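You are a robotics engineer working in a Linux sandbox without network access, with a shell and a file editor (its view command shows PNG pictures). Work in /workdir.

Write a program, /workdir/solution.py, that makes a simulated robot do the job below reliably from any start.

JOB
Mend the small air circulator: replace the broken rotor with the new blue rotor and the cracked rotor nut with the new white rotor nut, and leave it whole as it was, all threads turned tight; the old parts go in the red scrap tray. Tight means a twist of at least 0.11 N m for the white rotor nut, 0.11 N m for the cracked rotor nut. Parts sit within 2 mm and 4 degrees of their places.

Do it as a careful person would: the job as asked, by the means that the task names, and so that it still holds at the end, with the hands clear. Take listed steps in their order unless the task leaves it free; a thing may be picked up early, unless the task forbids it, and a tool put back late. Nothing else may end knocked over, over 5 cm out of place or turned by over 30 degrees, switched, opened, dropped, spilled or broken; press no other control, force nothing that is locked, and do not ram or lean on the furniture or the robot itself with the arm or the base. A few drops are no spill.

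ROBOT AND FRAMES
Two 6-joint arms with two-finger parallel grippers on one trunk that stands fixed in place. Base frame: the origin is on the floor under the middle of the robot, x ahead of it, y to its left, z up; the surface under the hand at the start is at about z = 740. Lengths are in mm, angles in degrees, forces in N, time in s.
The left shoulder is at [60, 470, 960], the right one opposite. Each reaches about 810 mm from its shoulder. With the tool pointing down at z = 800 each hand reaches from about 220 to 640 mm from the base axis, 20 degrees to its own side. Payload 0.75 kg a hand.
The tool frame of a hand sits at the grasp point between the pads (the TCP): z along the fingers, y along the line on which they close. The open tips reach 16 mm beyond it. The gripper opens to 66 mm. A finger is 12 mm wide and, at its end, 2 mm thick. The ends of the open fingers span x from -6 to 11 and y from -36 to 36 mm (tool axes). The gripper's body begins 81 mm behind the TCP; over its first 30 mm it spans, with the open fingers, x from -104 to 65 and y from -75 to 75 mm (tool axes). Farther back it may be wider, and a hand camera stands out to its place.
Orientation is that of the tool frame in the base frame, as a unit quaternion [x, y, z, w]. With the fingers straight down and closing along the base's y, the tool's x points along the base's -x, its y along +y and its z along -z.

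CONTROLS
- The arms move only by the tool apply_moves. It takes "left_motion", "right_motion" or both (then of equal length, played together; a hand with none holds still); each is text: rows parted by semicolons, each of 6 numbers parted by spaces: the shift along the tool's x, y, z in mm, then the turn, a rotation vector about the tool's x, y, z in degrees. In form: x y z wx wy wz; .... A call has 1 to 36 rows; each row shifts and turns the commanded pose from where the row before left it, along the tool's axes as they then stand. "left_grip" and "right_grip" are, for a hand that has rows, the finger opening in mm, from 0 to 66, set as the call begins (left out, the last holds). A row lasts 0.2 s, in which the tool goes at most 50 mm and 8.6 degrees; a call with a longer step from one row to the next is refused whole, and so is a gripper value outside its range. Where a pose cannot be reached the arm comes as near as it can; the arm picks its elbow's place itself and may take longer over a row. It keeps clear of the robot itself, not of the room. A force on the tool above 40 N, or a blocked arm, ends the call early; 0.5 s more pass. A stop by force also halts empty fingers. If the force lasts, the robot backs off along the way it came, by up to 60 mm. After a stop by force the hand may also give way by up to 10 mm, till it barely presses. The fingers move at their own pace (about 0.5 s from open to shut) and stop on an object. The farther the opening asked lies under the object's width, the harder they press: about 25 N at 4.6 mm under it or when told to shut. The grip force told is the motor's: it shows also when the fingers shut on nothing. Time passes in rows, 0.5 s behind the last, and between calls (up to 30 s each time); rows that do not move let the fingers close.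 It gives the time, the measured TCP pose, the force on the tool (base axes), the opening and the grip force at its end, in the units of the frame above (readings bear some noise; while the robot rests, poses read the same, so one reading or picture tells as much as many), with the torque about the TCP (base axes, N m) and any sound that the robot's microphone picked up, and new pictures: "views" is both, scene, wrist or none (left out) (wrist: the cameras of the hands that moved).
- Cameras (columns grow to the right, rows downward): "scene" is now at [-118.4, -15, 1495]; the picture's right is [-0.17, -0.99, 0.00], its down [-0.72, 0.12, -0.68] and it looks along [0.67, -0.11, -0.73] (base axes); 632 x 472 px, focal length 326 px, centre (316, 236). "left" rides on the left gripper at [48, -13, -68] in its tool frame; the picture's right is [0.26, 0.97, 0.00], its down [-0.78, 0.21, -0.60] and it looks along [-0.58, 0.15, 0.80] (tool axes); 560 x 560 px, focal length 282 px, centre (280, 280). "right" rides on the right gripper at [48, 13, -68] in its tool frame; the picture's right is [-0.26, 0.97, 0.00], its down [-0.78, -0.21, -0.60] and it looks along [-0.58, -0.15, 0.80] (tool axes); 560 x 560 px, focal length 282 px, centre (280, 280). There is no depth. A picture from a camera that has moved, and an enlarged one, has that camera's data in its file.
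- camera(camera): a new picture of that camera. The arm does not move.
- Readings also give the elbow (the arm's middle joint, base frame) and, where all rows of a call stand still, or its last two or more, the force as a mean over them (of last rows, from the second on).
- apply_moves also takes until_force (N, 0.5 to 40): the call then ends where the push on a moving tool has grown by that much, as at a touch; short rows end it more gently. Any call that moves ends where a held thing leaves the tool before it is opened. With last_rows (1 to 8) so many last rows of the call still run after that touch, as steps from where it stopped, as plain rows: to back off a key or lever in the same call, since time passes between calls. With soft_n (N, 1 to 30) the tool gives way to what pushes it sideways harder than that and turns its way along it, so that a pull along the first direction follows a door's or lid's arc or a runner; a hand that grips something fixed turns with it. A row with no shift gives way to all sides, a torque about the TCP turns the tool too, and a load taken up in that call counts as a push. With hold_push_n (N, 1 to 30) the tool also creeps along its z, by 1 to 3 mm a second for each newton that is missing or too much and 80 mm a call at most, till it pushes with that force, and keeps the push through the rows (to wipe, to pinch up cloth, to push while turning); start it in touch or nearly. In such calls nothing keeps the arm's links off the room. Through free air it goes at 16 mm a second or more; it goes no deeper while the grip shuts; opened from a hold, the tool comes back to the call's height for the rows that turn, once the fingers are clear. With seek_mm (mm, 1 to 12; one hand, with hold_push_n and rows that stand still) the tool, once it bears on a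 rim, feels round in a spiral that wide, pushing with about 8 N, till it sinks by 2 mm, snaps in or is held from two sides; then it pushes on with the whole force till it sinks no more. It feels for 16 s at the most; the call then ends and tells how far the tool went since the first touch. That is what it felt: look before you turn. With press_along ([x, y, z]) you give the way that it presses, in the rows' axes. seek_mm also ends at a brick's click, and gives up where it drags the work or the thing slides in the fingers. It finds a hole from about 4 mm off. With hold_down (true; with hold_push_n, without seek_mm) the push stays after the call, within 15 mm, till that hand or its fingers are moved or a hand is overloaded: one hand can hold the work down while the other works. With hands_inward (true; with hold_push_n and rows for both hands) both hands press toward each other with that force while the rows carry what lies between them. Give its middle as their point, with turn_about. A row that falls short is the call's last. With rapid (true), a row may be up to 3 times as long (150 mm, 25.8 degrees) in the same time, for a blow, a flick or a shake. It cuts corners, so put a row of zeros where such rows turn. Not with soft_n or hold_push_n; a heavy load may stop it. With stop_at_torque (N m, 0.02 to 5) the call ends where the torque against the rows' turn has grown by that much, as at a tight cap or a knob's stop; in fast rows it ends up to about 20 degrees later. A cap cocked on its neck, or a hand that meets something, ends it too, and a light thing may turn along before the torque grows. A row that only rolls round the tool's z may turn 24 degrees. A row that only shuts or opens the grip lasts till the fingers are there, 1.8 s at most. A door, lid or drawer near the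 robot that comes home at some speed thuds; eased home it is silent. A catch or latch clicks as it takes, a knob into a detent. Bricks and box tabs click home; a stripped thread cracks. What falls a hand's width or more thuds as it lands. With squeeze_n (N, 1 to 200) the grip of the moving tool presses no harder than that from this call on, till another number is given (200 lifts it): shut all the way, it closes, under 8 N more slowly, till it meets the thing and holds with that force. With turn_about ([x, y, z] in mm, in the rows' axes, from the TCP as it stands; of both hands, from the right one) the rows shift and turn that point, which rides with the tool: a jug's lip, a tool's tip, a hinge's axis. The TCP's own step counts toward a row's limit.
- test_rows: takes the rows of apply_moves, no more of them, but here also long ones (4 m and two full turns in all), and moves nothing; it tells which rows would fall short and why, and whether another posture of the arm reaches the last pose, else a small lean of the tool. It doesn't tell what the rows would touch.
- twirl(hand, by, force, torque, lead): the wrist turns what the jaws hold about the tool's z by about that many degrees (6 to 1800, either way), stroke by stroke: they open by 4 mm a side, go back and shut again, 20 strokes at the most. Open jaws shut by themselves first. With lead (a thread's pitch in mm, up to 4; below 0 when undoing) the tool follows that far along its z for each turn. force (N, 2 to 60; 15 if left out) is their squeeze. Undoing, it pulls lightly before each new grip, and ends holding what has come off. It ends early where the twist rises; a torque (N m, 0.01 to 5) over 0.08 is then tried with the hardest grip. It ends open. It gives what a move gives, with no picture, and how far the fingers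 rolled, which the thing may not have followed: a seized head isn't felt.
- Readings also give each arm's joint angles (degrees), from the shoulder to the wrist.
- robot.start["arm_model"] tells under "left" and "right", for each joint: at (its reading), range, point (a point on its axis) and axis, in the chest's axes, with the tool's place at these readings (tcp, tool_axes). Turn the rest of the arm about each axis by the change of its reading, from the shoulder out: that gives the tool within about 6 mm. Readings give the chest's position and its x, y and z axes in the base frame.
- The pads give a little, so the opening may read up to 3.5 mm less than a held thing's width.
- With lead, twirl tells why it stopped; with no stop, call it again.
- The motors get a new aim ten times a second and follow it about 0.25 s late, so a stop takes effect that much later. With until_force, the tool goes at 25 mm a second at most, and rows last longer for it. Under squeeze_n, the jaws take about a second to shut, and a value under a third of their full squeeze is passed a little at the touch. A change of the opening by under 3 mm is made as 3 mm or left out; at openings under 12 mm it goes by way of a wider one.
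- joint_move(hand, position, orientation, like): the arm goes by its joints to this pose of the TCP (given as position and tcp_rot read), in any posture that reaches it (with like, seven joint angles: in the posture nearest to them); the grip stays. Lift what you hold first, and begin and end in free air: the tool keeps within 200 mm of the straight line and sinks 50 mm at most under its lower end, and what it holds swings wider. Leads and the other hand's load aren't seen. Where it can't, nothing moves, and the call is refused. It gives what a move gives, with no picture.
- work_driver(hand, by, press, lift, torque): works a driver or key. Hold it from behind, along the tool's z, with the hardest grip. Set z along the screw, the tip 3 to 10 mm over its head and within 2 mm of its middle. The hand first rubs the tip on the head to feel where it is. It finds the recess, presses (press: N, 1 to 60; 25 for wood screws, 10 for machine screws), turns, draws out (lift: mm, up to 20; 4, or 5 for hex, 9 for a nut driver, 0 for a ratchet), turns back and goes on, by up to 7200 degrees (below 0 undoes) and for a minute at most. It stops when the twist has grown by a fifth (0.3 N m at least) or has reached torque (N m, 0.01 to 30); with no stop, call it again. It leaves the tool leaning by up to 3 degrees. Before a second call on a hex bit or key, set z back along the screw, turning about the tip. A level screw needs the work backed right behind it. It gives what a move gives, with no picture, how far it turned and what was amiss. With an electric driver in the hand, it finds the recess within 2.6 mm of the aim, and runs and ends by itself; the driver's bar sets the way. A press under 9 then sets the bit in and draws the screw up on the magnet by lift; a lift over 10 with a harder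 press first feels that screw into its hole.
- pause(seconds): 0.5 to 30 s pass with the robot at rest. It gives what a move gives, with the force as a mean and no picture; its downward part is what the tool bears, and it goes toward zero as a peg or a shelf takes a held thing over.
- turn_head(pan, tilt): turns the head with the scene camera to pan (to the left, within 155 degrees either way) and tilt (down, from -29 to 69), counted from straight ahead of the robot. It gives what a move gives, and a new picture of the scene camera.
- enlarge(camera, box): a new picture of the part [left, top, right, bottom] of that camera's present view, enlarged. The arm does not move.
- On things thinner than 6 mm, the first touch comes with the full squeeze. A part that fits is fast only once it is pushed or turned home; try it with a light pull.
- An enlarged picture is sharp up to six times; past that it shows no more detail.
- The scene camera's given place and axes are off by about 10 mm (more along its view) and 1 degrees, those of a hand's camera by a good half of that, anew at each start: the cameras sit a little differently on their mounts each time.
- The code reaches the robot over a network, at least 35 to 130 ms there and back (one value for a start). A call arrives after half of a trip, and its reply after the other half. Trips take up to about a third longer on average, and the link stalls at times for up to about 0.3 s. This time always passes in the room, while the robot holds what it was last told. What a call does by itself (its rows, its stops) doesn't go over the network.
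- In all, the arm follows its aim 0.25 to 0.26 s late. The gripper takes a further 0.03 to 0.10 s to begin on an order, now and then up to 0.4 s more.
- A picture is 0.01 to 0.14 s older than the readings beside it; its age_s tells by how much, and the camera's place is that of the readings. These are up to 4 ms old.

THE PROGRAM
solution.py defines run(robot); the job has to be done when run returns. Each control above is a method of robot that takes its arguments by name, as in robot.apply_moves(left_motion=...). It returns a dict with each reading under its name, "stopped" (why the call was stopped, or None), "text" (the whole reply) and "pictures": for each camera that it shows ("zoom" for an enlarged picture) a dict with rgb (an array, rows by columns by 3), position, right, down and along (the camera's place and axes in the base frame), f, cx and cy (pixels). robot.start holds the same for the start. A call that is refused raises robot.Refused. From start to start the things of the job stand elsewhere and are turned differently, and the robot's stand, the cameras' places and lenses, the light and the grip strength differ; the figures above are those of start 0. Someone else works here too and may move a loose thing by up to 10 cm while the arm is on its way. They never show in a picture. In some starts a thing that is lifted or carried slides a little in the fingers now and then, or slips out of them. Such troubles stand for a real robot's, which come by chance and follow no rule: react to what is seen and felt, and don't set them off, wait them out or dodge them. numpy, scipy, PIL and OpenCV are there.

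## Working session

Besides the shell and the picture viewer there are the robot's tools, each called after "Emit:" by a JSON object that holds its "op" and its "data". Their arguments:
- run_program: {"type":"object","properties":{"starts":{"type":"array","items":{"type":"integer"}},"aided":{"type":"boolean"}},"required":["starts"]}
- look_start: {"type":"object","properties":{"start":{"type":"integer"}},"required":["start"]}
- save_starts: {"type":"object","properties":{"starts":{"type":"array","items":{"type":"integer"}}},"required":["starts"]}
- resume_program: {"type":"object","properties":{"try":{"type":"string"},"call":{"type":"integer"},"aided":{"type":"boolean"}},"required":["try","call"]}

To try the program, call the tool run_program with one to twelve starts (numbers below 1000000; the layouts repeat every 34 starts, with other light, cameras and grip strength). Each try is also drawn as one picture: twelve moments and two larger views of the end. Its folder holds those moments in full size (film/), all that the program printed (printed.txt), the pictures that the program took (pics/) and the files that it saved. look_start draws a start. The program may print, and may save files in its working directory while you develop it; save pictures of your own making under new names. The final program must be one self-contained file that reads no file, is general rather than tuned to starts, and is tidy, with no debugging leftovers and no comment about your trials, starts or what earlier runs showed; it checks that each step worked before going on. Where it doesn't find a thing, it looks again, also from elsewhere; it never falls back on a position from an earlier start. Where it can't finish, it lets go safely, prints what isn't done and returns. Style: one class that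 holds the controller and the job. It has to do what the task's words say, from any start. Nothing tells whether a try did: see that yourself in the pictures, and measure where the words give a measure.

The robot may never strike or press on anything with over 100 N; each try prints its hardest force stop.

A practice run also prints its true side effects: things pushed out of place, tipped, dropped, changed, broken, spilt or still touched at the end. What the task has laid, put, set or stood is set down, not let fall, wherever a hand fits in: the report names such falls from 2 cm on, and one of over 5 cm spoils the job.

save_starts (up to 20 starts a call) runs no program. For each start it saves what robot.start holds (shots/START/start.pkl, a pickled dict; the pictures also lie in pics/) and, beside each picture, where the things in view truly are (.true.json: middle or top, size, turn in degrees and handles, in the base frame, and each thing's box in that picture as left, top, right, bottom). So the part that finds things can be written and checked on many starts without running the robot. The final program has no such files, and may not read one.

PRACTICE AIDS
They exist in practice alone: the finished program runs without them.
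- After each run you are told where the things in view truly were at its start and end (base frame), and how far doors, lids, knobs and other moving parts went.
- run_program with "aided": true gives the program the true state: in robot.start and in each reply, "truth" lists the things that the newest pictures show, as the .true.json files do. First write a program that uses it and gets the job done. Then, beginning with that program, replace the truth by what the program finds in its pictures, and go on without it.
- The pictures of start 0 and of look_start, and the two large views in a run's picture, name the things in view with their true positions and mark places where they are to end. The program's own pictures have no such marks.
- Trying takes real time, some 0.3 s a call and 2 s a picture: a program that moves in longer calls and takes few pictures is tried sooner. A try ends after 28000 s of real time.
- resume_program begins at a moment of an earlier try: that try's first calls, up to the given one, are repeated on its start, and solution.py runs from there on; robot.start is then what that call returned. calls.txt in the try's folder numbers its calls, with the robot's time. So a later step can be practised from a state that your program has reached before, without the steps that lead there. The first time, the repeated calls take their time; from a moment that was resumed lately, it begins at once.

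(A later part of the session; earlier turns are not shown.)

View /workdir/pics/m0.png

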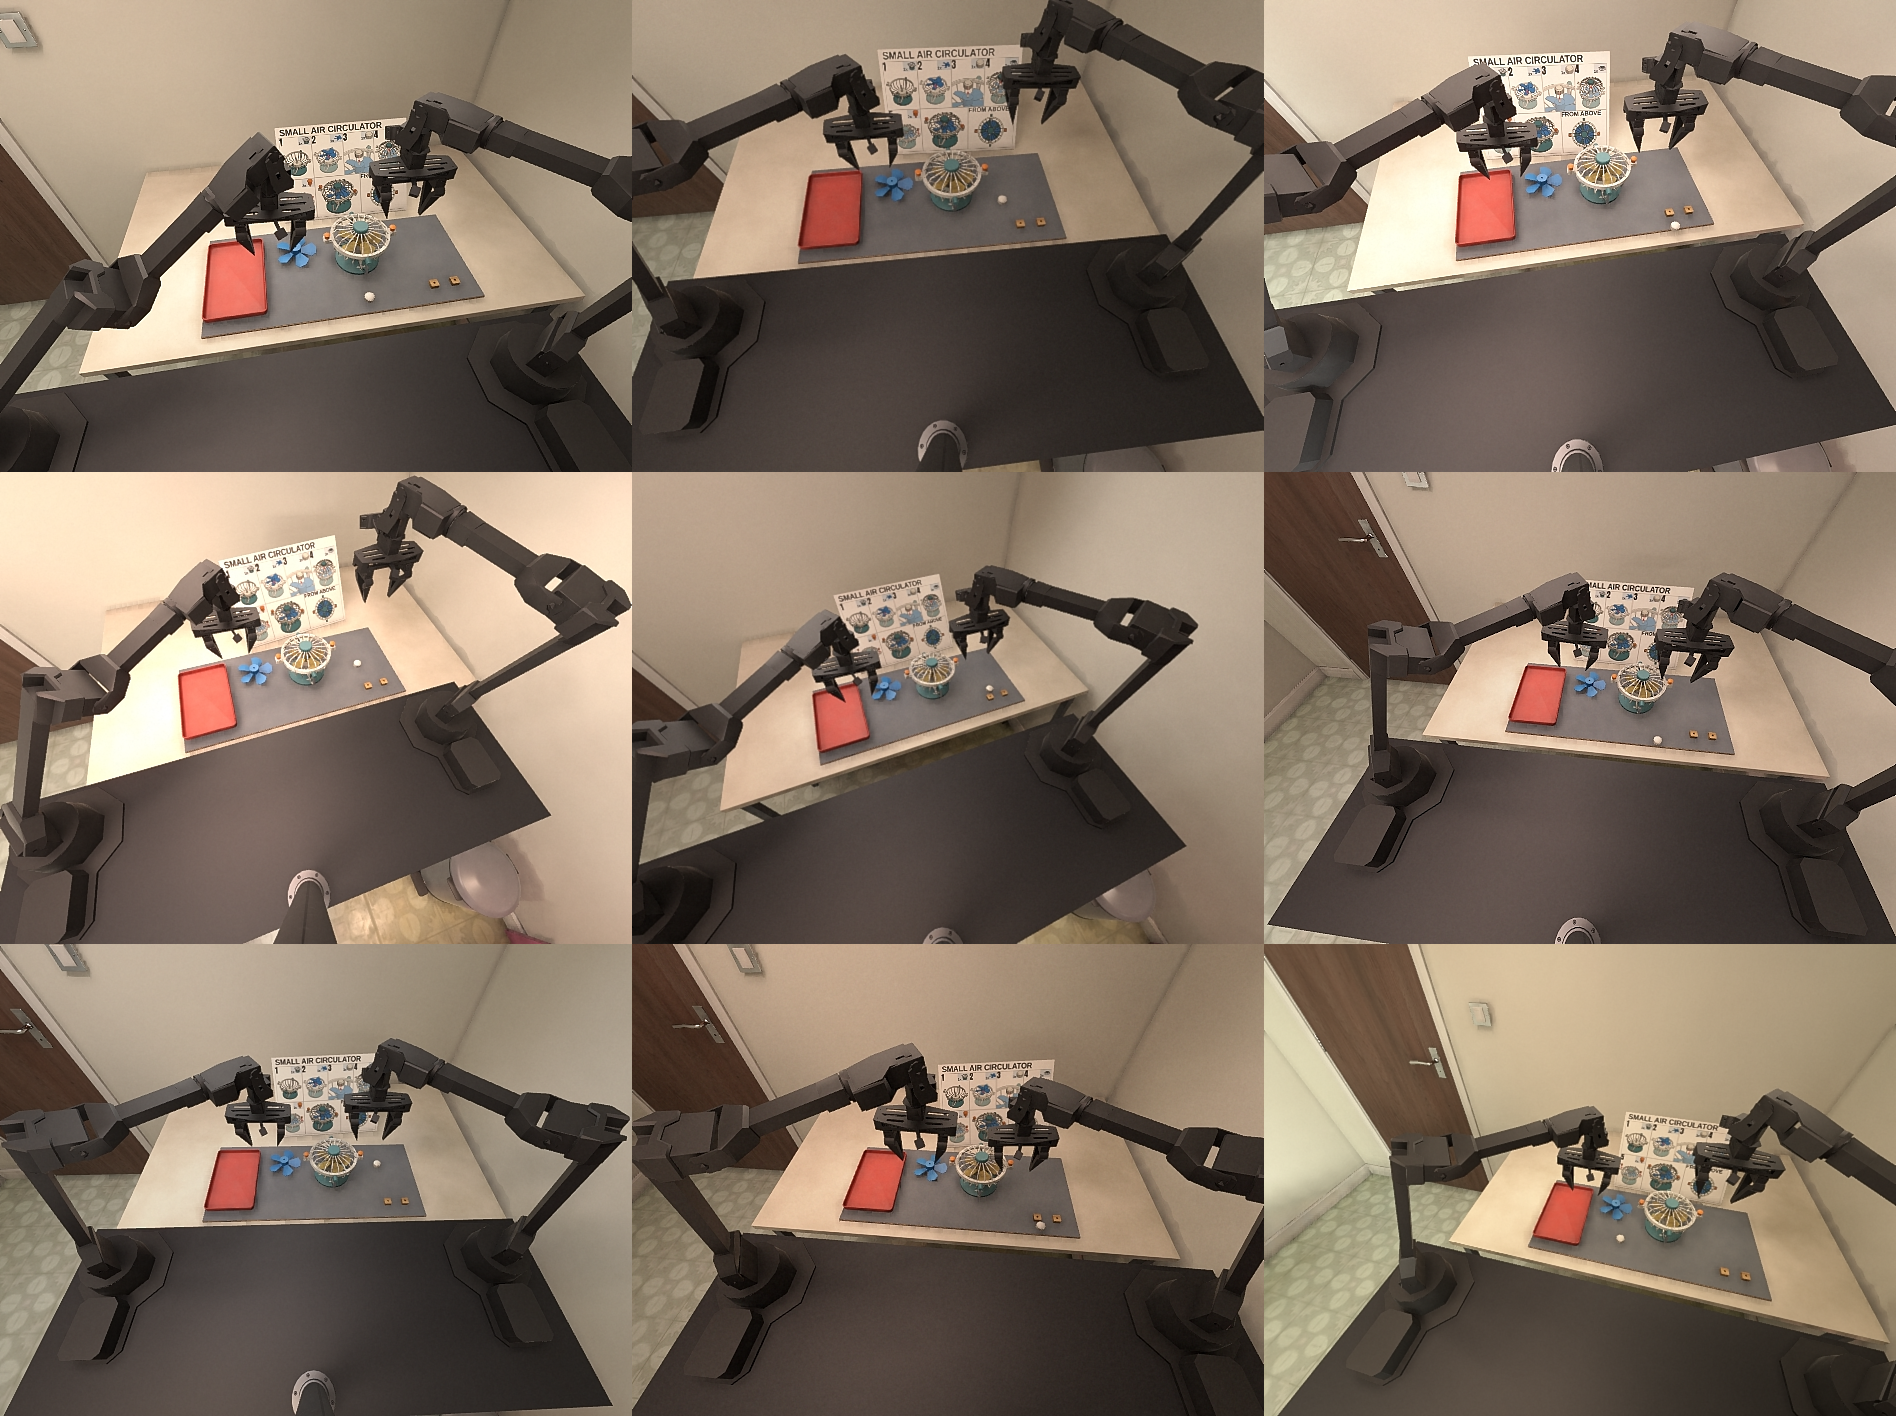

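```bash
cd /workdir; cat > solution.py <<'EOF'
import numpy as np
from scipy.spatial.transform import Rotation as Rot
DOWN = np.diag([-1.,1,-1])
def rz(a): return Rot.from_euler('z',a,degrees=True).as_matrix()
def run(robot):
    last=robot.start
    def pose(h): return np.array(last[h+'_position']),Rot.from_quat(last[h+'_tcp_rot']).as_matrix()
    def rows(h,p,R,n=None):
        p0,R0=pose(h)
        rv=Rot.from_matrix(R0.T@R).as_rotvec()
        n=n or int(max(1,np.ceil(np.linalg.norm(p-p0)/30),np.ceil(np.degrees(np.linalg.norm(rv))/7)))
        out=[];Rc=R0
        for i in range(n):
            d=Rc.T@(p-p0)/n
            out.append(' '.join('%.3f'%v for v in [*d,*np.degrees(rv/n)]))
            Rc=Rc@Rot.from_rotvec(rv/n).as_matrix()
        return ';'.join(out)
    def go(h,p,R,**k):
        nonlocal last
        last=robot.apply_moves(**{h+'_motion':rows(h,np.array(p,float),R)},**k)
        print('go',h,p,'->',last[h+'_position'],np.round(Rot.from_matrix(pose(h)[1]@R.T).as_rotvec(degrees=True),1),last[h+'_wrist_force'],last[h+'_joint angles'],last['stopped'])
    go('left',[300,330,1050],DOWN)
    go('right',[300,-480,1050],DOWN)
    print(last['text'])
    r=robot.turn_head(pan=-9.6,tilt=40)
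    print(r['text'])
    r=robot.enlarge(camera='scene',box=[265,150,425,270])
    print(r['text'],{k:(v if k!='rgb' else v.shape) for k,v in r['pictures']['zoom'].items()})
    r=robot.enlarge(camera='scene',box=[270,155,350,215])
    r=robot.enlarge(camera='scene',box=[340,145,420,205])
    r=robot.enlarge(camera='scene',box=[280,205,360,265])
    r=robot.enlarge(camera='scene',box=[310,245,410,325])
    go('right',[470,-235,960],DOWN,views='both')
    r=robot.enlarge(camera='right',box=[140,140,420,420])
    print(r['text'],{k:(v if k!='rgb' else v.shape) for k,v in r['pictures']['zoom'].items()})
    go('right',[470,-235,920],DOWN,views='both')
    go('right',[470,-327,920],DOWN,views='both')
    go('right',[400,-327,920],DOWN,views='both')
    go('right',[340,-440,820],DOWN,views='both')
    go('right',[326,-233,820],DOWN,views='both')
    go('left',[520,-61,920],DOWN,views='both')
    go('left',[520,-61,830],DOWN,views='both')
    print(last['text'])
EOF
```

```text
(no output)
```

Emit:
{"op": "run_program", "data": {"starts": [0], "aided": true}}

```text
start 0: the program ran to its end; ended at 22 s after 17 calls; force stops 0; side effects: none; picture: runs/003_start0/film.png
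truly, at the start (base frame, mm): blue rotor middle [520.0, -61.0, 763.0], turned -90.0 degrees; front guard middle [470.0, -235.0, 864.0], turned -90.0 degrees; white rotor nut middle [326.0, -233.0, 758.0], turned 18.0 degrees; guard pin middle [470.0, -143.0, 854.0], turned -90.0 degrees; guard pin middle [470.0, -327.0, 854.0], turned -90.0 degrees; broken rotor middle [463.0, -238.0, 835.0], turned -90.0 degrees; cracked rotor nut middle [470.0, -235.0, 858.0], turned -90.0 degrees; red scrap tray top [450.0, 119.0, 753.0], turned -90.0 degrees; small fan body middle [470.0, -235.0, 804.0], turned -90.0 degrees; red scrap tray middle [450.0, 119.0, 760.0], turned -90.0 degrees; fan parts board middle [450.0, -170.0, 750.0], turned -90.0 degrees
truly, at the end (base frame, mm): blue rotor middle [520.0, -61.0, 763.0], turned -90.0 degrees; front guard middle [470.0, -235.0, 864.0], turned -90.0 degrees; white rotor nut middle [326.0, -233.0, 758.0], turned 18.0 degrees; guard pin middle [470.0, -143.0, 854.0], turned -90.0 degrees; guard pin middle [470.0, -327.0, 854.0], turned -90.0 degrees; broken rotor middle [463.0, -238.0, 835.0], turned -90.0 degrees; cracked rotor nut middle [470.0, -235.0, 858.0], turned -90.0 degrees; red scrap tray top [450.0, 119.0, 753.0], turned -90.0 degrees; small fan body middle [470.0, -235.0, 804.0], turned -90.0 degrees; fan parts board middle [450.0, -170.0, 750.0], turned -90.0 degrees; red scrap tray middle [450.0, 119.0, 760.0], turned -90.0 degrees; small air circulator leaflet middle [754.0, -249.0, 873.0], turned -91.0 degrees
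6.4]), 'right': array([-0.1673, -0.9859,  0.    ]), 'down': array([-0.6352,  0.1078, -0.7648]), 'along': array([ 0.754 , -0.128 , -0.6443]), 'f': 1282.0, 'cx': 201.9, 'cy': 338.3, 'age_s': 0.027, 'rgb': (472, 632, 3)}
go right [470, -235, 960] -> [466.5, -237.5, 959.9] [-0.2  0.3  0.3] [-5.0, -3.2, -0.9] [29.8, 23.4, 0.0, 76.5, 0.0, 80.4, 29.5] None
2.00 times; it has an f, cx and cy of its own {'position': array([ 419.5, -223.1, 1028.1]), 'right': array([ 0.2511,  0.9679, -0.0053]), 'down': array([ 0.7809, -0.1993,  0.592 ]), 'along': array([ 0.572 , -0.1528, -0.8059]), 'f': 563.0, 'cx': 280.0, 'cy': 280.0, 'age_s': 0.044, 'rgb': (560, 560, 3)}
go right [470, -235, 920] -> [474.2, -233.2, 925.6] [ 0.3 -0.8  0.1] [1.1, -0.8, 1.3] [29.8, 25.9, 0.0, 79.3, -0.1, 74.0, 29.6] None
go right [470, -327, 920] -> [467.0, -324.2, 909.3] [-0.6  1.  -0.2] [5.4, 3.3, -1.1] [19.8, 20.0, 0.0, 92.1, -0.2, 69.1, 20.1] None
go right [400, -327, 920] -> [401.1, -330.0, 922.0] [ 0.2 -0.2  0.1] [4.9, 0.6, -1.2] [22.2, 7.2, 0.0, 108.1, 0.1, 64.4, 22.1] None
go right [340, -440, 820] -> [343.4, -436.6, 826.8] [ 0.5 -1.1 -0.2] [0.4, 0.4, 1.9] [6.6, 5.1, 0.0, 134.1, 0.4, 39.7, 6.4] None
go right [326, -233, 820] -> [320.2, -240.4, 814.7] [-0.7  0.2  0.6] [-2.4, -3.4, 1.0] [41.7, 16.4, 0.0, 119.8, -0.5, 44.5, 41.4] None
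go left [520, -61, 920] -> [455.9, 59.1, 955.3] [ 0.3  0.6 -0.2] [-3.3, 4.5, -0.2] [46.0, 57.4, 0.0, 16.5, 0.2, 106.8, 45.8] None
go left [520, -61, 830] -> [456.3, 58.6, 955.8] [ 0.2  0.5 -0.2] [-2.9, 4.1, 0.3] [46.0, 57.5, 0.0, 16.1, 0.2, 106.9, 45.8] None
t: 22.0
left_position: [456.3, 58.6, 955.8]
left_tcp_rot: [0.002, 1.0, 0.002, -0.004]
left_wrist_force: [-2.9, 4.1, 0.3]
left_ft_torque: [-0.01, 0.06, -0.11]
left_finger_gap: 66.0
left_finger_force: 0.0
left_joint angles: [46.0, 57.5, 0.0, 16.1, 0.2, 106.9, 45.8]
left_elbow: [258.0, 264.9, 1070.9]
left hand out of reach, approached as far as the arm can: row 1 (row 1: the arm is stretched; short by 25.0 mm and 0.0 degrees)
right_position: [320.8, -239.6, 814.5]
right_tcp_rot: [-0.005, 1.0, -0.006, -0.002]
right_wrist_force: [-3.0, -2.9, 1.1]
right_ft_torque: [0.04, -0.04, 0.07]
right_finger_gap: 66.0
right_finger_force: 0.0
right_joint angles: [41.7, 16.6, 0.0, 119.6, -0.5, 44.6, 41.5]
right_elbow: [166.2, -375.1, 1231.0]
left joints allow a turn about the tool's z of: [220.0, -120.0]
chest position: [-0.2, -0.1, 960.0]
chest axes: [[1.0, 0.0, 0.0], [0.0, 1.0, 0.0], [0.0, 0.0, 1.0]]
head pan, tilt: [-9.6, 40.1]
```

```bash
cd /workdir; ls -R runs/003_start0 | head -80; cat runs/003_start0/printed.txt | head -70; cat runs/003_start0/calls.txt | cut -c1-200
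```

```text
runs/003_start0:
calls.txt
film
film.png
pics
printed.txt
solution.py

runs/003_start0/film:
00_0s.png
01_5s.png
02_7s.png
03_10s.png
04_11s.png
05_13s.png
06_14s.png
07_16s.png
08_18s.png
09_21s.png
10_22s.png
11_22s.png

runs/003_start0/pics:
000_left.json
000_left.png
000_right.json
000_right.png
000_scene.json
000_scene.png
004_scene.json
004_scene.png
005_zoom.json
005_zoom.png
006_zoom.json
006_zoom.png
007_zoom.json
007_zoom.png
008_zoom.json
008_zoom.png
009_zoom.json
009_zoom.png
010_right.json
010_right.png
010_scene.json
010_scene.png
011_zoom.json
011_zoom.png
012_right.json
012_right.png
012_scene.json
012_scene.png
013_right.json
013_right.png
013_scene.json
013_scene.png
014_right.json
014_right.png
014_scene.json
014_scene.png
015_right.json
015_right.png
015_scene.json
015_scene.png
016_right.json
016_right.png
016_scene.json
016_scene.png
017_left.json
017_left.png
017_scene.json
017_scene.png
018_left.json
018_left.png
018_scene.json
018_scene.png
go left [300, 330, 1050] -> [299.1, 330.1, 1049.4] [-0.7  0.1  0.3] [3.5, -1.7, 1.5] [29.8, -15.7, 0.0, 108.7, 0.7, 86.7, 30.1] None
go right [300, -480, 1050] -> [301.5, -478.0, 1049.2] [ 0.5  0.2 -0.3] [3.9, 0.2, 2.7] [-2.3, -22.1, 0.0, 114.3, 0.5, 88.0, -2.1] None
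t: 5.3
left_position: [298.6, 330.0, 1049.3]
left_tcp_rot: [-0.002, 1.0, -0.007, -0.001]
left_wrist_force: [3.0, -1.5, 1.4]
left_ft_torque: [0.02, -0.07, 0.06]
left_finger_gap: 66.0
left_finger_force: 0.0
left_joint angles: [29.8, -15.7, 0.0, 108.8, 0.8, 86.7, 29.9]
left_elbow: [38.9, 481.9, 1265.0]
right_position: [301.5, -478.0, 1049.2]
right_tcp_rot: [0.003, 1.0, 0.004, -0.002]
right_wrist_force: [3.9, 0.2, 2.7]
right_ft_torque: [-0.04, 0.08, -0.07]
right_finger_gap: 66.0
right_finger_force: 0.1
right_joint angles: [-2.3, -22.1, 0.0, 114.3, 0.5, 88.0, -2.1]
right_elbow: [2.1, -467.9, 1259.9]
right joints allow a turn about the tool's z of: [170.0, -170.0]
chest position: [-0.2, -0.1, 960.0]
chest axes: [[1.0, 0.0, 0.0], [0.0, 1.0, 0.0], [0.0, 0.0, 1.0]]
head pan, tilt: [-9.6, 47.1]
t: 6.5
left_position: [298.6, 330.0, 1049.3]
left_tcp_rot: [-0.002, 1.0, -0.007, -0.001]
left_wrist_force: [2.2, -2.2, 0.8]
left_ft_torque: [0.0, -0.04, 0.03]
left_finger_gap: 66.0
left_finger_force: 0.0
left_joint angles: [29.8, -15.7, 0.0, 108.8, 0.8, 86.7, 29.9]
left_elbow: [38.9, 481.9, 1265.0]
right_position: [301.4, -478.0, 1048.8]
right_tcp_rot: [0.001, 1.0, 0.005, -0.001]
right_wrist_force: [3.3, 0.9, 1.8]
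right_ft_torque: [-0.03, 0.05, -0.06]
right_finger_gap: 66.0
right_finger_force: 0.0
right_joint angles: [-2.4, -22.1, 0.0, 114.4, 0.6, 87.9, -2.4]
right_elbow: [2.1, -467.9, 1259.9]
chest position: [-0.2, -0.1, 960.0]
chest axes: [[1.0, 0.0, 0.0], [0.0, 1.0, 0.0], [0.0, 0.0, 1.0]]
head pan, tilt: [-9.6, 40.1]
3.93 times; it has an f, cx and cy of its own {'position': array([-111.9,  -16.2, 1506.4]), 'right': array([-0.1673, -0.9859,  0.    ]), 'down': array([-0.6352,  0.1078, -0.7648]), 'along': array([ 0.754 , -0.128 , -0.6443]), 'f': 1282.0, 'cx': 201.9, 'cy': 338.3, 'age_s': 0.027, 'rgb': (472, 632, 3)}
go right [470, -235, 960] -> [466.5, -237.5, 959.9] [-0.2  0.3  0.3] [-5.0, -3.2, -0.9] [29.8, 23.4, 0.0, 76.5, 0.0, 80.4, 29.5] None
2.00 times; it has an f, cx and cy of its own {'position': array([ 419.5, -223.1, 1028.1]), 'right': array([ 0.2511,  0.9679, -0.0053]), 'down': array([ 0.7809, -0.1993,  0.592 ]), 'along': array([ 0.572 , -0.1528, -0.8059]), 'f': 563.0, 'cx': 280.0, 'cy': 280.0, 'age_s': 0.044, 'rgb': (560, 560, 3)}
go right [470, -235, 920] -> [474.2, -233.2, 925.6] [ 0.3 -0.8  0.1] [1.1, -0.8, 1.3] [29.8, 25.9, 0.0, 79.3, -0.1, 74.0, 29.6] None
go right [470, -327, 920] -> [467.0, -324.2, 909.3] [-0.6  1.  -0.2] [5.4, 3.3, -1.1] [19.8, 20.0, 0.0, 92.1, -0.2, 69.1, 20.1] None
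go right [400, -327, 920] -> [401.1, -330.0, 922.0] [ 0.2 -0.2  0.1] [4.9, 0.6, -1.2] [22.2, 7.2, 0.0, 108.1, 0.1, 64.4, 22.1] None
go right [340, -440, 820] -> [343.4, -436.6, 826.8] [ 0.5 -1.1 -0.2] [0.4, 0.4, 1.9] [6.6, 5.1, 0.0, 134.1, 0.4, 39.7, 6.4] None
go right [326, -233, 820] -> [320.2, -240.4, 814.7] [-0.7  0.2  0.6] [-2.4, -3.4, 1.0] [41.7, 16.4, 0.0, 119.8, -0.5, 44.5, 41.4] None
go left [520, -61, 920] -> [455.9, 59.1, 955.3] [ 0.3  0.6 -0.2] [-3.3, 4.5, -0.2] [46.0, 57.4, 0.0, 16.5, 0.2, 106.8, 45.8] None
go left [520, -61, 830] -> [456.3, 58.6, 955.8] [ 0.2  0.5 -0.2] [-2.9, 4.1, 0.3] [46.0, 57.5, 0.0, 16.1, 0.2, 106.9, 45.8] None
t: 22.0
left_position: [456.3, 58.6, 955.8]
left_tcp_rot: [0.002, 1.0, 0.002, -0.004]
left_wrist_force: [-2.9, 4.1, 0.3]
left_ft_torque: [-0.01, 0.06, -0.11]
left_finger_gap: 66.0
left_finger_force: 0.0
left_joint angles: [46.0, 57.5, 0.0, 16.1, 0.2, 106.9, 45.8]
left_elbow: [258.0, 264.9, 1070.9]
left hand out of reach, approached as far as the arm can: row 1 (row 1: the arm is stretched; short by 25.0 mm and 0.0 degrees)
right_position: [320.8, -239.6, 814.5]
right_tcp_rot: [-0.005, 1.0, -0.006, -0.002]
right_wrist_force: [-3.0, -2.9, 1.1]
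right_ft_torque: [0.04, -0.04, 0.07]
right_finger_gap: 66.0
right_finger_force: 0.0
right_joint angles: [41.7, 16.6, 0.0, 119.6, -0.5, 44.6, 41.5]
1 3.1 s apply_moves
2 5.3 s apply_moves
3 6.5 s turn_head
4 6.8 s enlarge
5 7.0 s enlarge
6 7.1 s enlarge
7 7.2 s enlarge
8 7.3 s enlarge
9 10.2 s apply_moves
10 10.3 s enlarge
11 11.3 s apply_moves
12 12.8 s apply_moves
13 14.1 s apply_moves
14 15.9 s apply_moves
15 18.0 s apply_moves
16 21.2 s apply_moves
17 22.0 s apply_moves
```

View /workdir/runs/003_start0/pics/005_zoom.png

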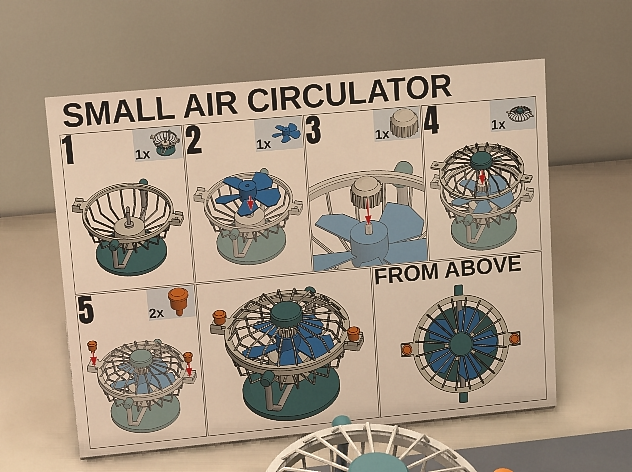

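```bash
cd /workdir; cat > mont.py <<'EOF'
import sys
from PIL import Image, ImageDraw
def mont(out,files,cols=2,scale=1):
    ims=[Image.open(f).convert('RGB') for f in files]
    ims=[i.resize((int(i.width*scale),int(i.height*scale)),Image.LANCZOS) for i in ims]
    w=max(i.width for i in ims);h=max(i.height for i in ims)
    W=Image.new('RGB',(w*cols,h*((len(ims)+cols-1)//cols)))
    for k,i in enumerate(ims):
        ImageDraw.Draw(i).text((3,3),files[k].replace('runs/','').replace('/pics',''),fill=(0,255,0))
        W.paste(i,(w*(k%cols),h*(k//cols)))
    W.save(out)
if __name__=='__main__':
    mont('/workdir/pics/m.png',sys.argv[3:],int(sys.argv[1]),float(sys.argv[2]))
EOF
cd runs/003_start0/pics; python3 /workdir/mont.py 2 1.3 006_zoom.png 007_zoom.png 008_zoom.png 009_zoom.png
```

```text
(no output)
```

View /workdir/pics/m.png

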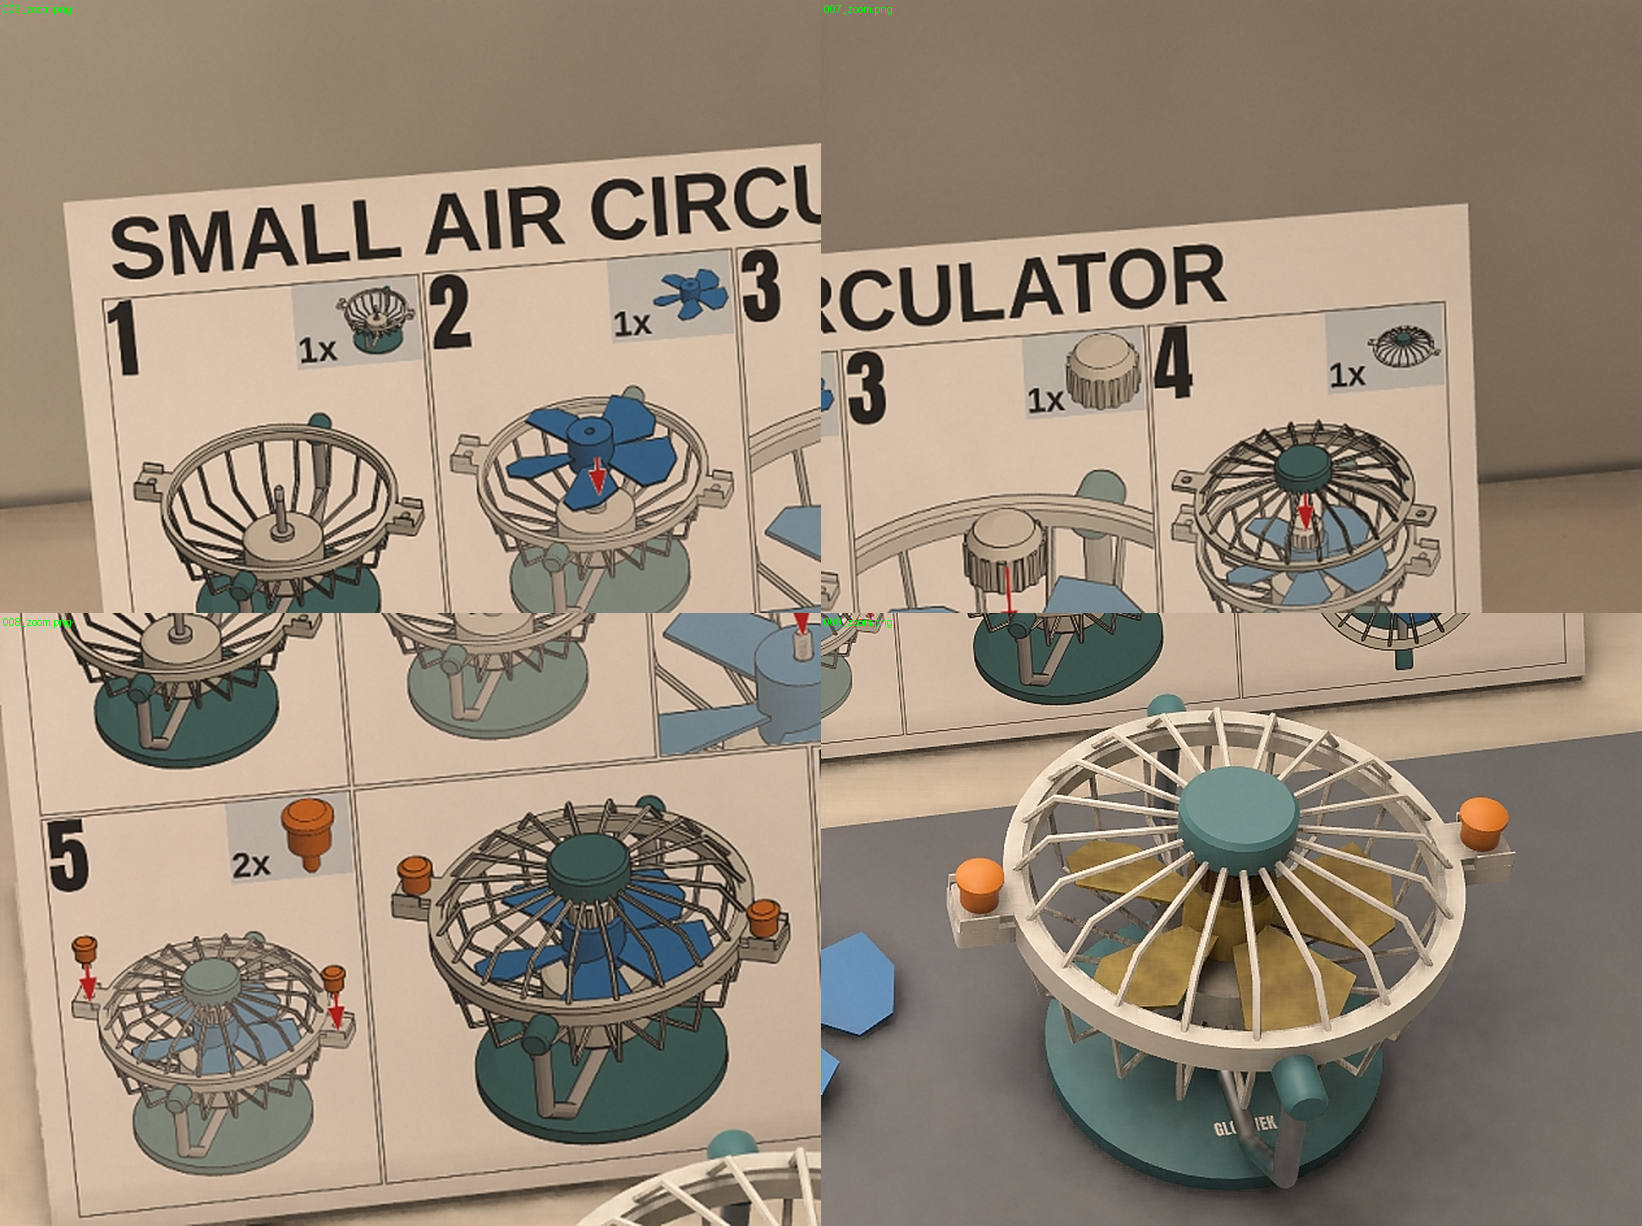

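```bash
cd /workdir/runs/003_start0/pics; python3 /workdir/mont.py 3 1.1 010_right.png 012_right.png 013_right.png 014_right.png 015_right.png 016_right.png
```

```text
(no output)
```

View /workdir/pics/m.png

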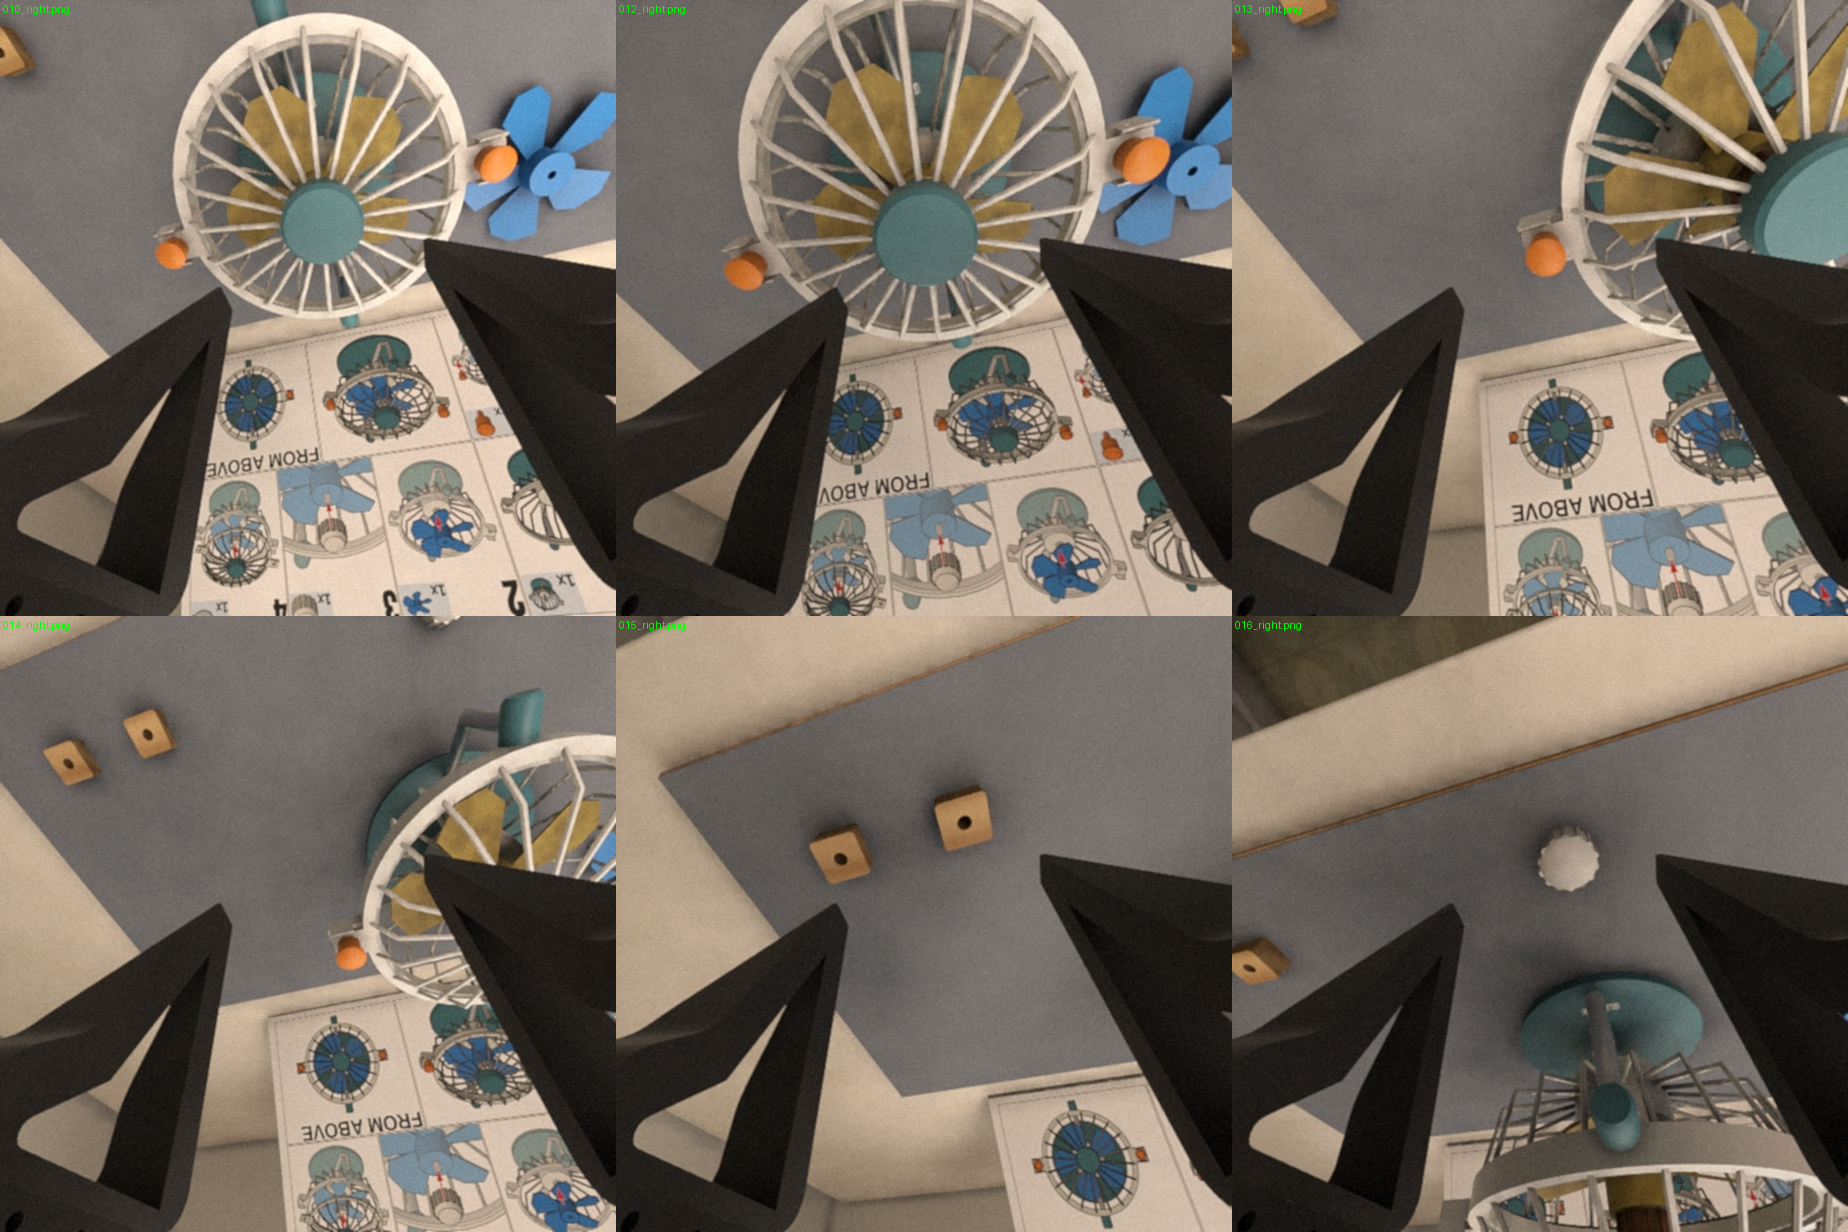

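```bash
mkdir -p /workdir/dev; cd /workdir; cat > dev/logger.py <<'EOF'
import pickle, numpy as np, time
class Logged:
    """Development wrapper: records every call and reply."""
    def __init__(self, robot):
        self._r=robot; self.start=robot.start; self.Refused=robot.Refused
        self.log=[('start',{},self._strip(robot.start),None)]; self.tag=None
    def _strip(self,r):
        d=dict(r)
        if d.get('pictures'): d['pictures']={c:{k:v for k,v in p.items() if k!='rgb'} for c,p in d['pictures'].items()}
        return d
    def __getattr__(self,n):
        f=getattr(self._r,n)
        def g(**k):
            r=f(**k); self.log.append((n,k,self._strip(r),self.tag)); return r
        return g
    def save(self): pickle.dump(self.log,open('log.pkl','wb'))
EOF
cat > dev/base.py <<'EOF'
import numpy as np
from scipy.spatial.transform import Rotation as Rot
DOWN = np.diag([-1.,1,-1])
def rot(axis,a): return Rot.from_rotvec(np.radians(a)*np.asarray(axis,float)/np.linalg.norm(axis)).as_matrix()
def rz(a): return rot([0,0,1],a)
def ry(a): return rot([0,1,0],a)
def rx(a): return rot([1,0,0],a)
class B:
    def __init__(s,robot):
        s.r=robot; s.last=robot.start; s.cmd={h:s.pose(h) for h in ('left','right')}
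    def pose(s,h): return np.array(s.last[h+'_position']),Rot.from_quat(s.last[h+'_tcp_rot']).as_matrix()
    def rows(s,h,p,R,n=None,step=30):
        p0,R0=s.cmd[h]
        rv=Rot.from_matrix(R0.T@R).as_rotvec()
        n=n or int(max(1,np.ceil(np.linalg.norm(p-p0)/step),np.ceil(np.degrees(np.linalg.norm(rv))/7)))
        out=[];Rc=R0
        for i in range(n):
            d=Rc.T@(p-p0)/n
            out.append(' '.join('%.4f'%v for v in [*d,*np.degrees(rv/n)]))
            Rc=Rc@Rot.from_rotvec(rv/n).as_matrix()
        return ';'.join(out)
    def go(s,h,p,R,n=None,step=30,still=0,quiet=False,**k):
        p=np.array(p,float)
        if 'grip' in k: k[h+'_grip']=k.pop('grip')
        s.r.tag=(h,p,R)
        s.last=s.r.apply_moves(**{h+'_motion':s.rows(h,p,R,n,step)+';0 0 0 0 0 0'*still},**k)
        s.cmd[h]=(p,R); s.r.tag=None
        if not quiet: s.show(h)
    def show(s,h):
        p,R=s.cmd[h]; l=s.last
        print(len(s.r.log),h,np.round(p,1),'pos',l[h+'_position'],'err',np.round(s.pose(h)[0]-p,1),np.round(Rot.from_matrix(s.pose(h)[1]@R.T).as_rotvec(degrees=True),1),'F',l[h+'_wrist_force'],l[h+'_ft_torque'],'gap',l[h+'_finger_gap'],l[h+'_finger_force'],l['stopped'],[x for x in l['text'].split('\n') if not x.startswith(('left_','right_','chest','head','t:')) and 'joints allow' not in x])
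    def jm(s,h,p,R):
        p=np.array(p,float); s.r.tag=(h,p,R)
        s.last=s.r.joint_move(hand=h,position=list(map(float,p)),orientation=list(map(float,Rot.from_matrix(R).as_quat())))
        s.cmd[h]=(p,R); s.r.tag=None; s.show(h)
def run(robot):
    r=Logged(robot)
    try: main(r)
    finally: r.save()
EOF
cat > dev/e1.py <<'EOF'
def main(r):
    import os; print(os.getcwd(), os.path.exists('/workdir/dev/base.py'))
    b=B(r); rng=np.random.default_rng(0)
    b.jm('left',[300,330,1000],DOWN)
    b.jm('right',[400,-300,980],DOWN)
    print(r.test_rows(right_motion='0 0 10 0 0 0')['text'])
    print(r.test_rows(right_motion='-400 0 0 0 0 0')['text'])
    p=np.array([400,-300,980.])
    for ax in range(3):
        for d in [1]*8+[-1]*16+[1]*8:
            p=p+np.eye(3)[ax]*d*1.5
            b.go('right',p,DOWN)
    for i in range(4):
        b.last=r.pause(seconds=2); b.show('right')
    for i in range(60):
        q=p+rng.uniform(-1,1,3)*[60,60,30]
        b.go('right',q,rz(rng.uniform(-30,30))@rx(rng.uniform(-10,10))@ry(rng.uniform(-10,10))@DOWN)
EOF
cat dev/logger.py dev/base.py dev/e1.py > solution.py
```

```text
(no output)
```

Emit:
{"op": "run_program", "data": {"starts": [0]}}

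```text
start 0: the program ran to its end; ended at 185 s after 164 calls; force stops 0; side effects: none; picture: runs/004_start0/film.png
truly, at the start (base frame, mm): blue rotor middle [520.0, -61.0, 763.0], turned -90.0 degrees; front guard middle [470.0, -235.0, 864.0], turned -90.0 degrees; white rotor nut middle [326.0, -233.0, 758.0], turned 18.0 degrees; guard pin middle [470.0, -143.0, 854.0], turned -90.0 degrees; guard pin middle [470.0, -327.0, 854.0], turned -90.0 degrees; broken rotor middle [463.0, -238.0, 835.0], turned -90.0 degrees; cracked rotor nut middle [470.0, -235.0, 858.0], turned -90.0 degrees; red scrap tray top [450.0, 119.0, 753.0], turned -90.0 degrees; small fan body middle [470.0, -235.0, 804.0], turned -90.0 degrees; red scrap tray middle [450.0, 119.0, 760.0], turned -90.0 degrees; fan parts board middle [450.0, -170.0, 750.0], turned -90.0 degrees
truly, at the end (base frame, mm): blue rotor middle [520.0, -61.0, 763.0], turned -90.0 degrees; front guard middle [470.0, -235.0, 864.0], turned -90.0 degrees; white rotor nut middle [326.0, -233.0, 758.0], turned 18.0 degrees; guard pin middle [470.0, -143.0, 854.0], turned -90.0 degrees; guard pin middle [470.0, -327.0, 854.0], turned -90.0 degrees; broken rotor middle [463.0, -238.0, 835.0], turned -90.0 degrees; cracked rotor nut middle [470.0, -235.0, 858.0], turned -90.0 degrees; red scrap tray top [450.0, 119.0, 753.0], turned -90.0 degrees; small fan body middle [470.0, -235.0, 804.0], turned -90.0 degrees; fan parts board middle [450.0, -170.0, 750.0], turned -90.0 degrees; red scrap tray middle [450.0, 119.0, 760.0], turned -90.0 degrees; small air circulator leaflet middle [754.0, -249.0, 873.0], turned -91.0 degrees
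.7] err [ 0.5  1.1 -7.8] [-0.4  1.4  0.2] F [4.9, 3.1, -0.5] [0.04, -0.02, 0.07] gap 66.0 0.1 None []
151 right [ 429.3 -257.8  958.3] pos [424.3, -259.0, 950.4] err [-5.  -1.2 -7.9] [-0.9  1.4 -0.2] F [-5.5, -2.8, -1.1] [0.01, -0.06, -0.05] gap 66.0 0.0 None []
152 right [ 441.3 -309.1 1008.8] pos [437.8, -307.3, 991.1] err [ -3.5   1.8 -17.7] [-1.   2.7 -0.6] F [0.1, 0.0, -3.3] [0.07, -0.03, -0.12] gap 66.0 0.1 None []
153 right [ 449.7 -302.9 1001.8] pos [446.9, -305.4, 994.1] err [-2.8 -2.5 -7.7] [-0.4  1.5  0.5] F [-4.3, -2.8, -1.1] [0.04, 0.0, 0.03] gap 66.0 0.2 None []
154 right [ 408.5 -348.7  973.5] pos [407.3, -347.4, 964.6] err [-1.2  1.3 -8.9] [-0.5  1.9  0.8] F [4.7, 2.4, 0.5] [-0.04, 0.07, 0.07] gap 66.0 0.1 None []
155 right [ 390.8 -289.6  957.4] pos [387.5, -293.8, 951.0] err [-3.3 -4.2 -6.4] [-0.6  1.3 -0.8] F [-4.1, -1.3, -1.2] [0.0, -0.05, -0.06] gap 66.0 0.0 None []
156 right [ 447.6 -290.   952.4] pos [441.7, -291.5, 945.2] err [-5.9 -1.5 -7.2] [-0.6  1.6  0.5] F [-5.1, -1.9, -0.6] [0.05, -0.02, 0.07] gap 66.0 0.1 None []
157 right [ 403.9 -262.4 1009.8] pos [404.1, -262.8, 995.7] err [  0.2  -0.4 -14.1] [-1.   2.   0.4] F [2.0, 1.8, -0.7] [0.05, -0.01, 0.08] gap 66.0 0.0 None []
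158 right [ 430.4 -307.3  985.3] pos [430.1, -307.1, 973.5] err [ -0.3   0.2 -11.8] [-1.1  2.   0.8] F [5.1, 2.6, 0.3] [-0.07, -0.01, 0.03] gap 66.0 0.0 None []
159 right [ 362.9 -256.4  983.9] pos [362.0, -256.9, 974.9] err [-0.9 -0.5 -9. ] [-0.8  1.4 -0.4] F [3.3, 2.6, -0.2] [-0.01, -0.05, -0.08] gap 66.0 0.1 None []
160 right [ 423.5 -320.6  960.5] pos [417.6, -321.5, 953.0] err [-5.9 -0.9 -7.5] [-0.5  1.4 -0.3] F [-4.3, -1.4, -0.6] [0.05, -0.06, -0.06] gap 66.0 0.0 None []
161 right [ 453.2 -336.1  980.7] pos [448.6, -336.6, 973.0] err [-4.6 -0.5 -7.7] [-0.5  1.2  1. ] F [-6.1, -2.4, -1.0] [0.0, -0.03, 0.04] gap 66.0 0.0 None []
162 right [ 434.7 -293.2  963.3] pos [434.1, -294.2, 952.1] err [ -0.6  -1.  -11.2] [-0.7  1.8 -0.8] F [5.1, 3.3, 0.1] [0.04, 0.03, -0.03] gap 66.0 0.0 None []
163 right [ 426.  -282.5  986.7] pos [425.7, -282.1, 974.4] err [ -0.3   0.4 -12.3] [-0.7  1.7  0.6] F [5.8, 3.5, 0.6] [-0.02, 0.03, 0.1] gap 66.0 0.0 None []
164 right [ 387.3 -241.  1005.4] pos [388.8, -242.0, 994.1] err [  1.5  -1.  -11.3] [-1.2  1.3 -0.2] F [5.5, 4.1, 0.7] [-0.06, -0.04, -0.02] gap 66.0 0.0 None []
165 right [ 356.4 -322.5  993. ] pos [355.2, -320.3, 985.7] err [-1.2  2.2 -7.3] [-0.7  1.4 -0.1] F [3.9, 2.5, 0.8] [0.02, 0.03, -0.08] gap 66.0 0.1 None []
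```

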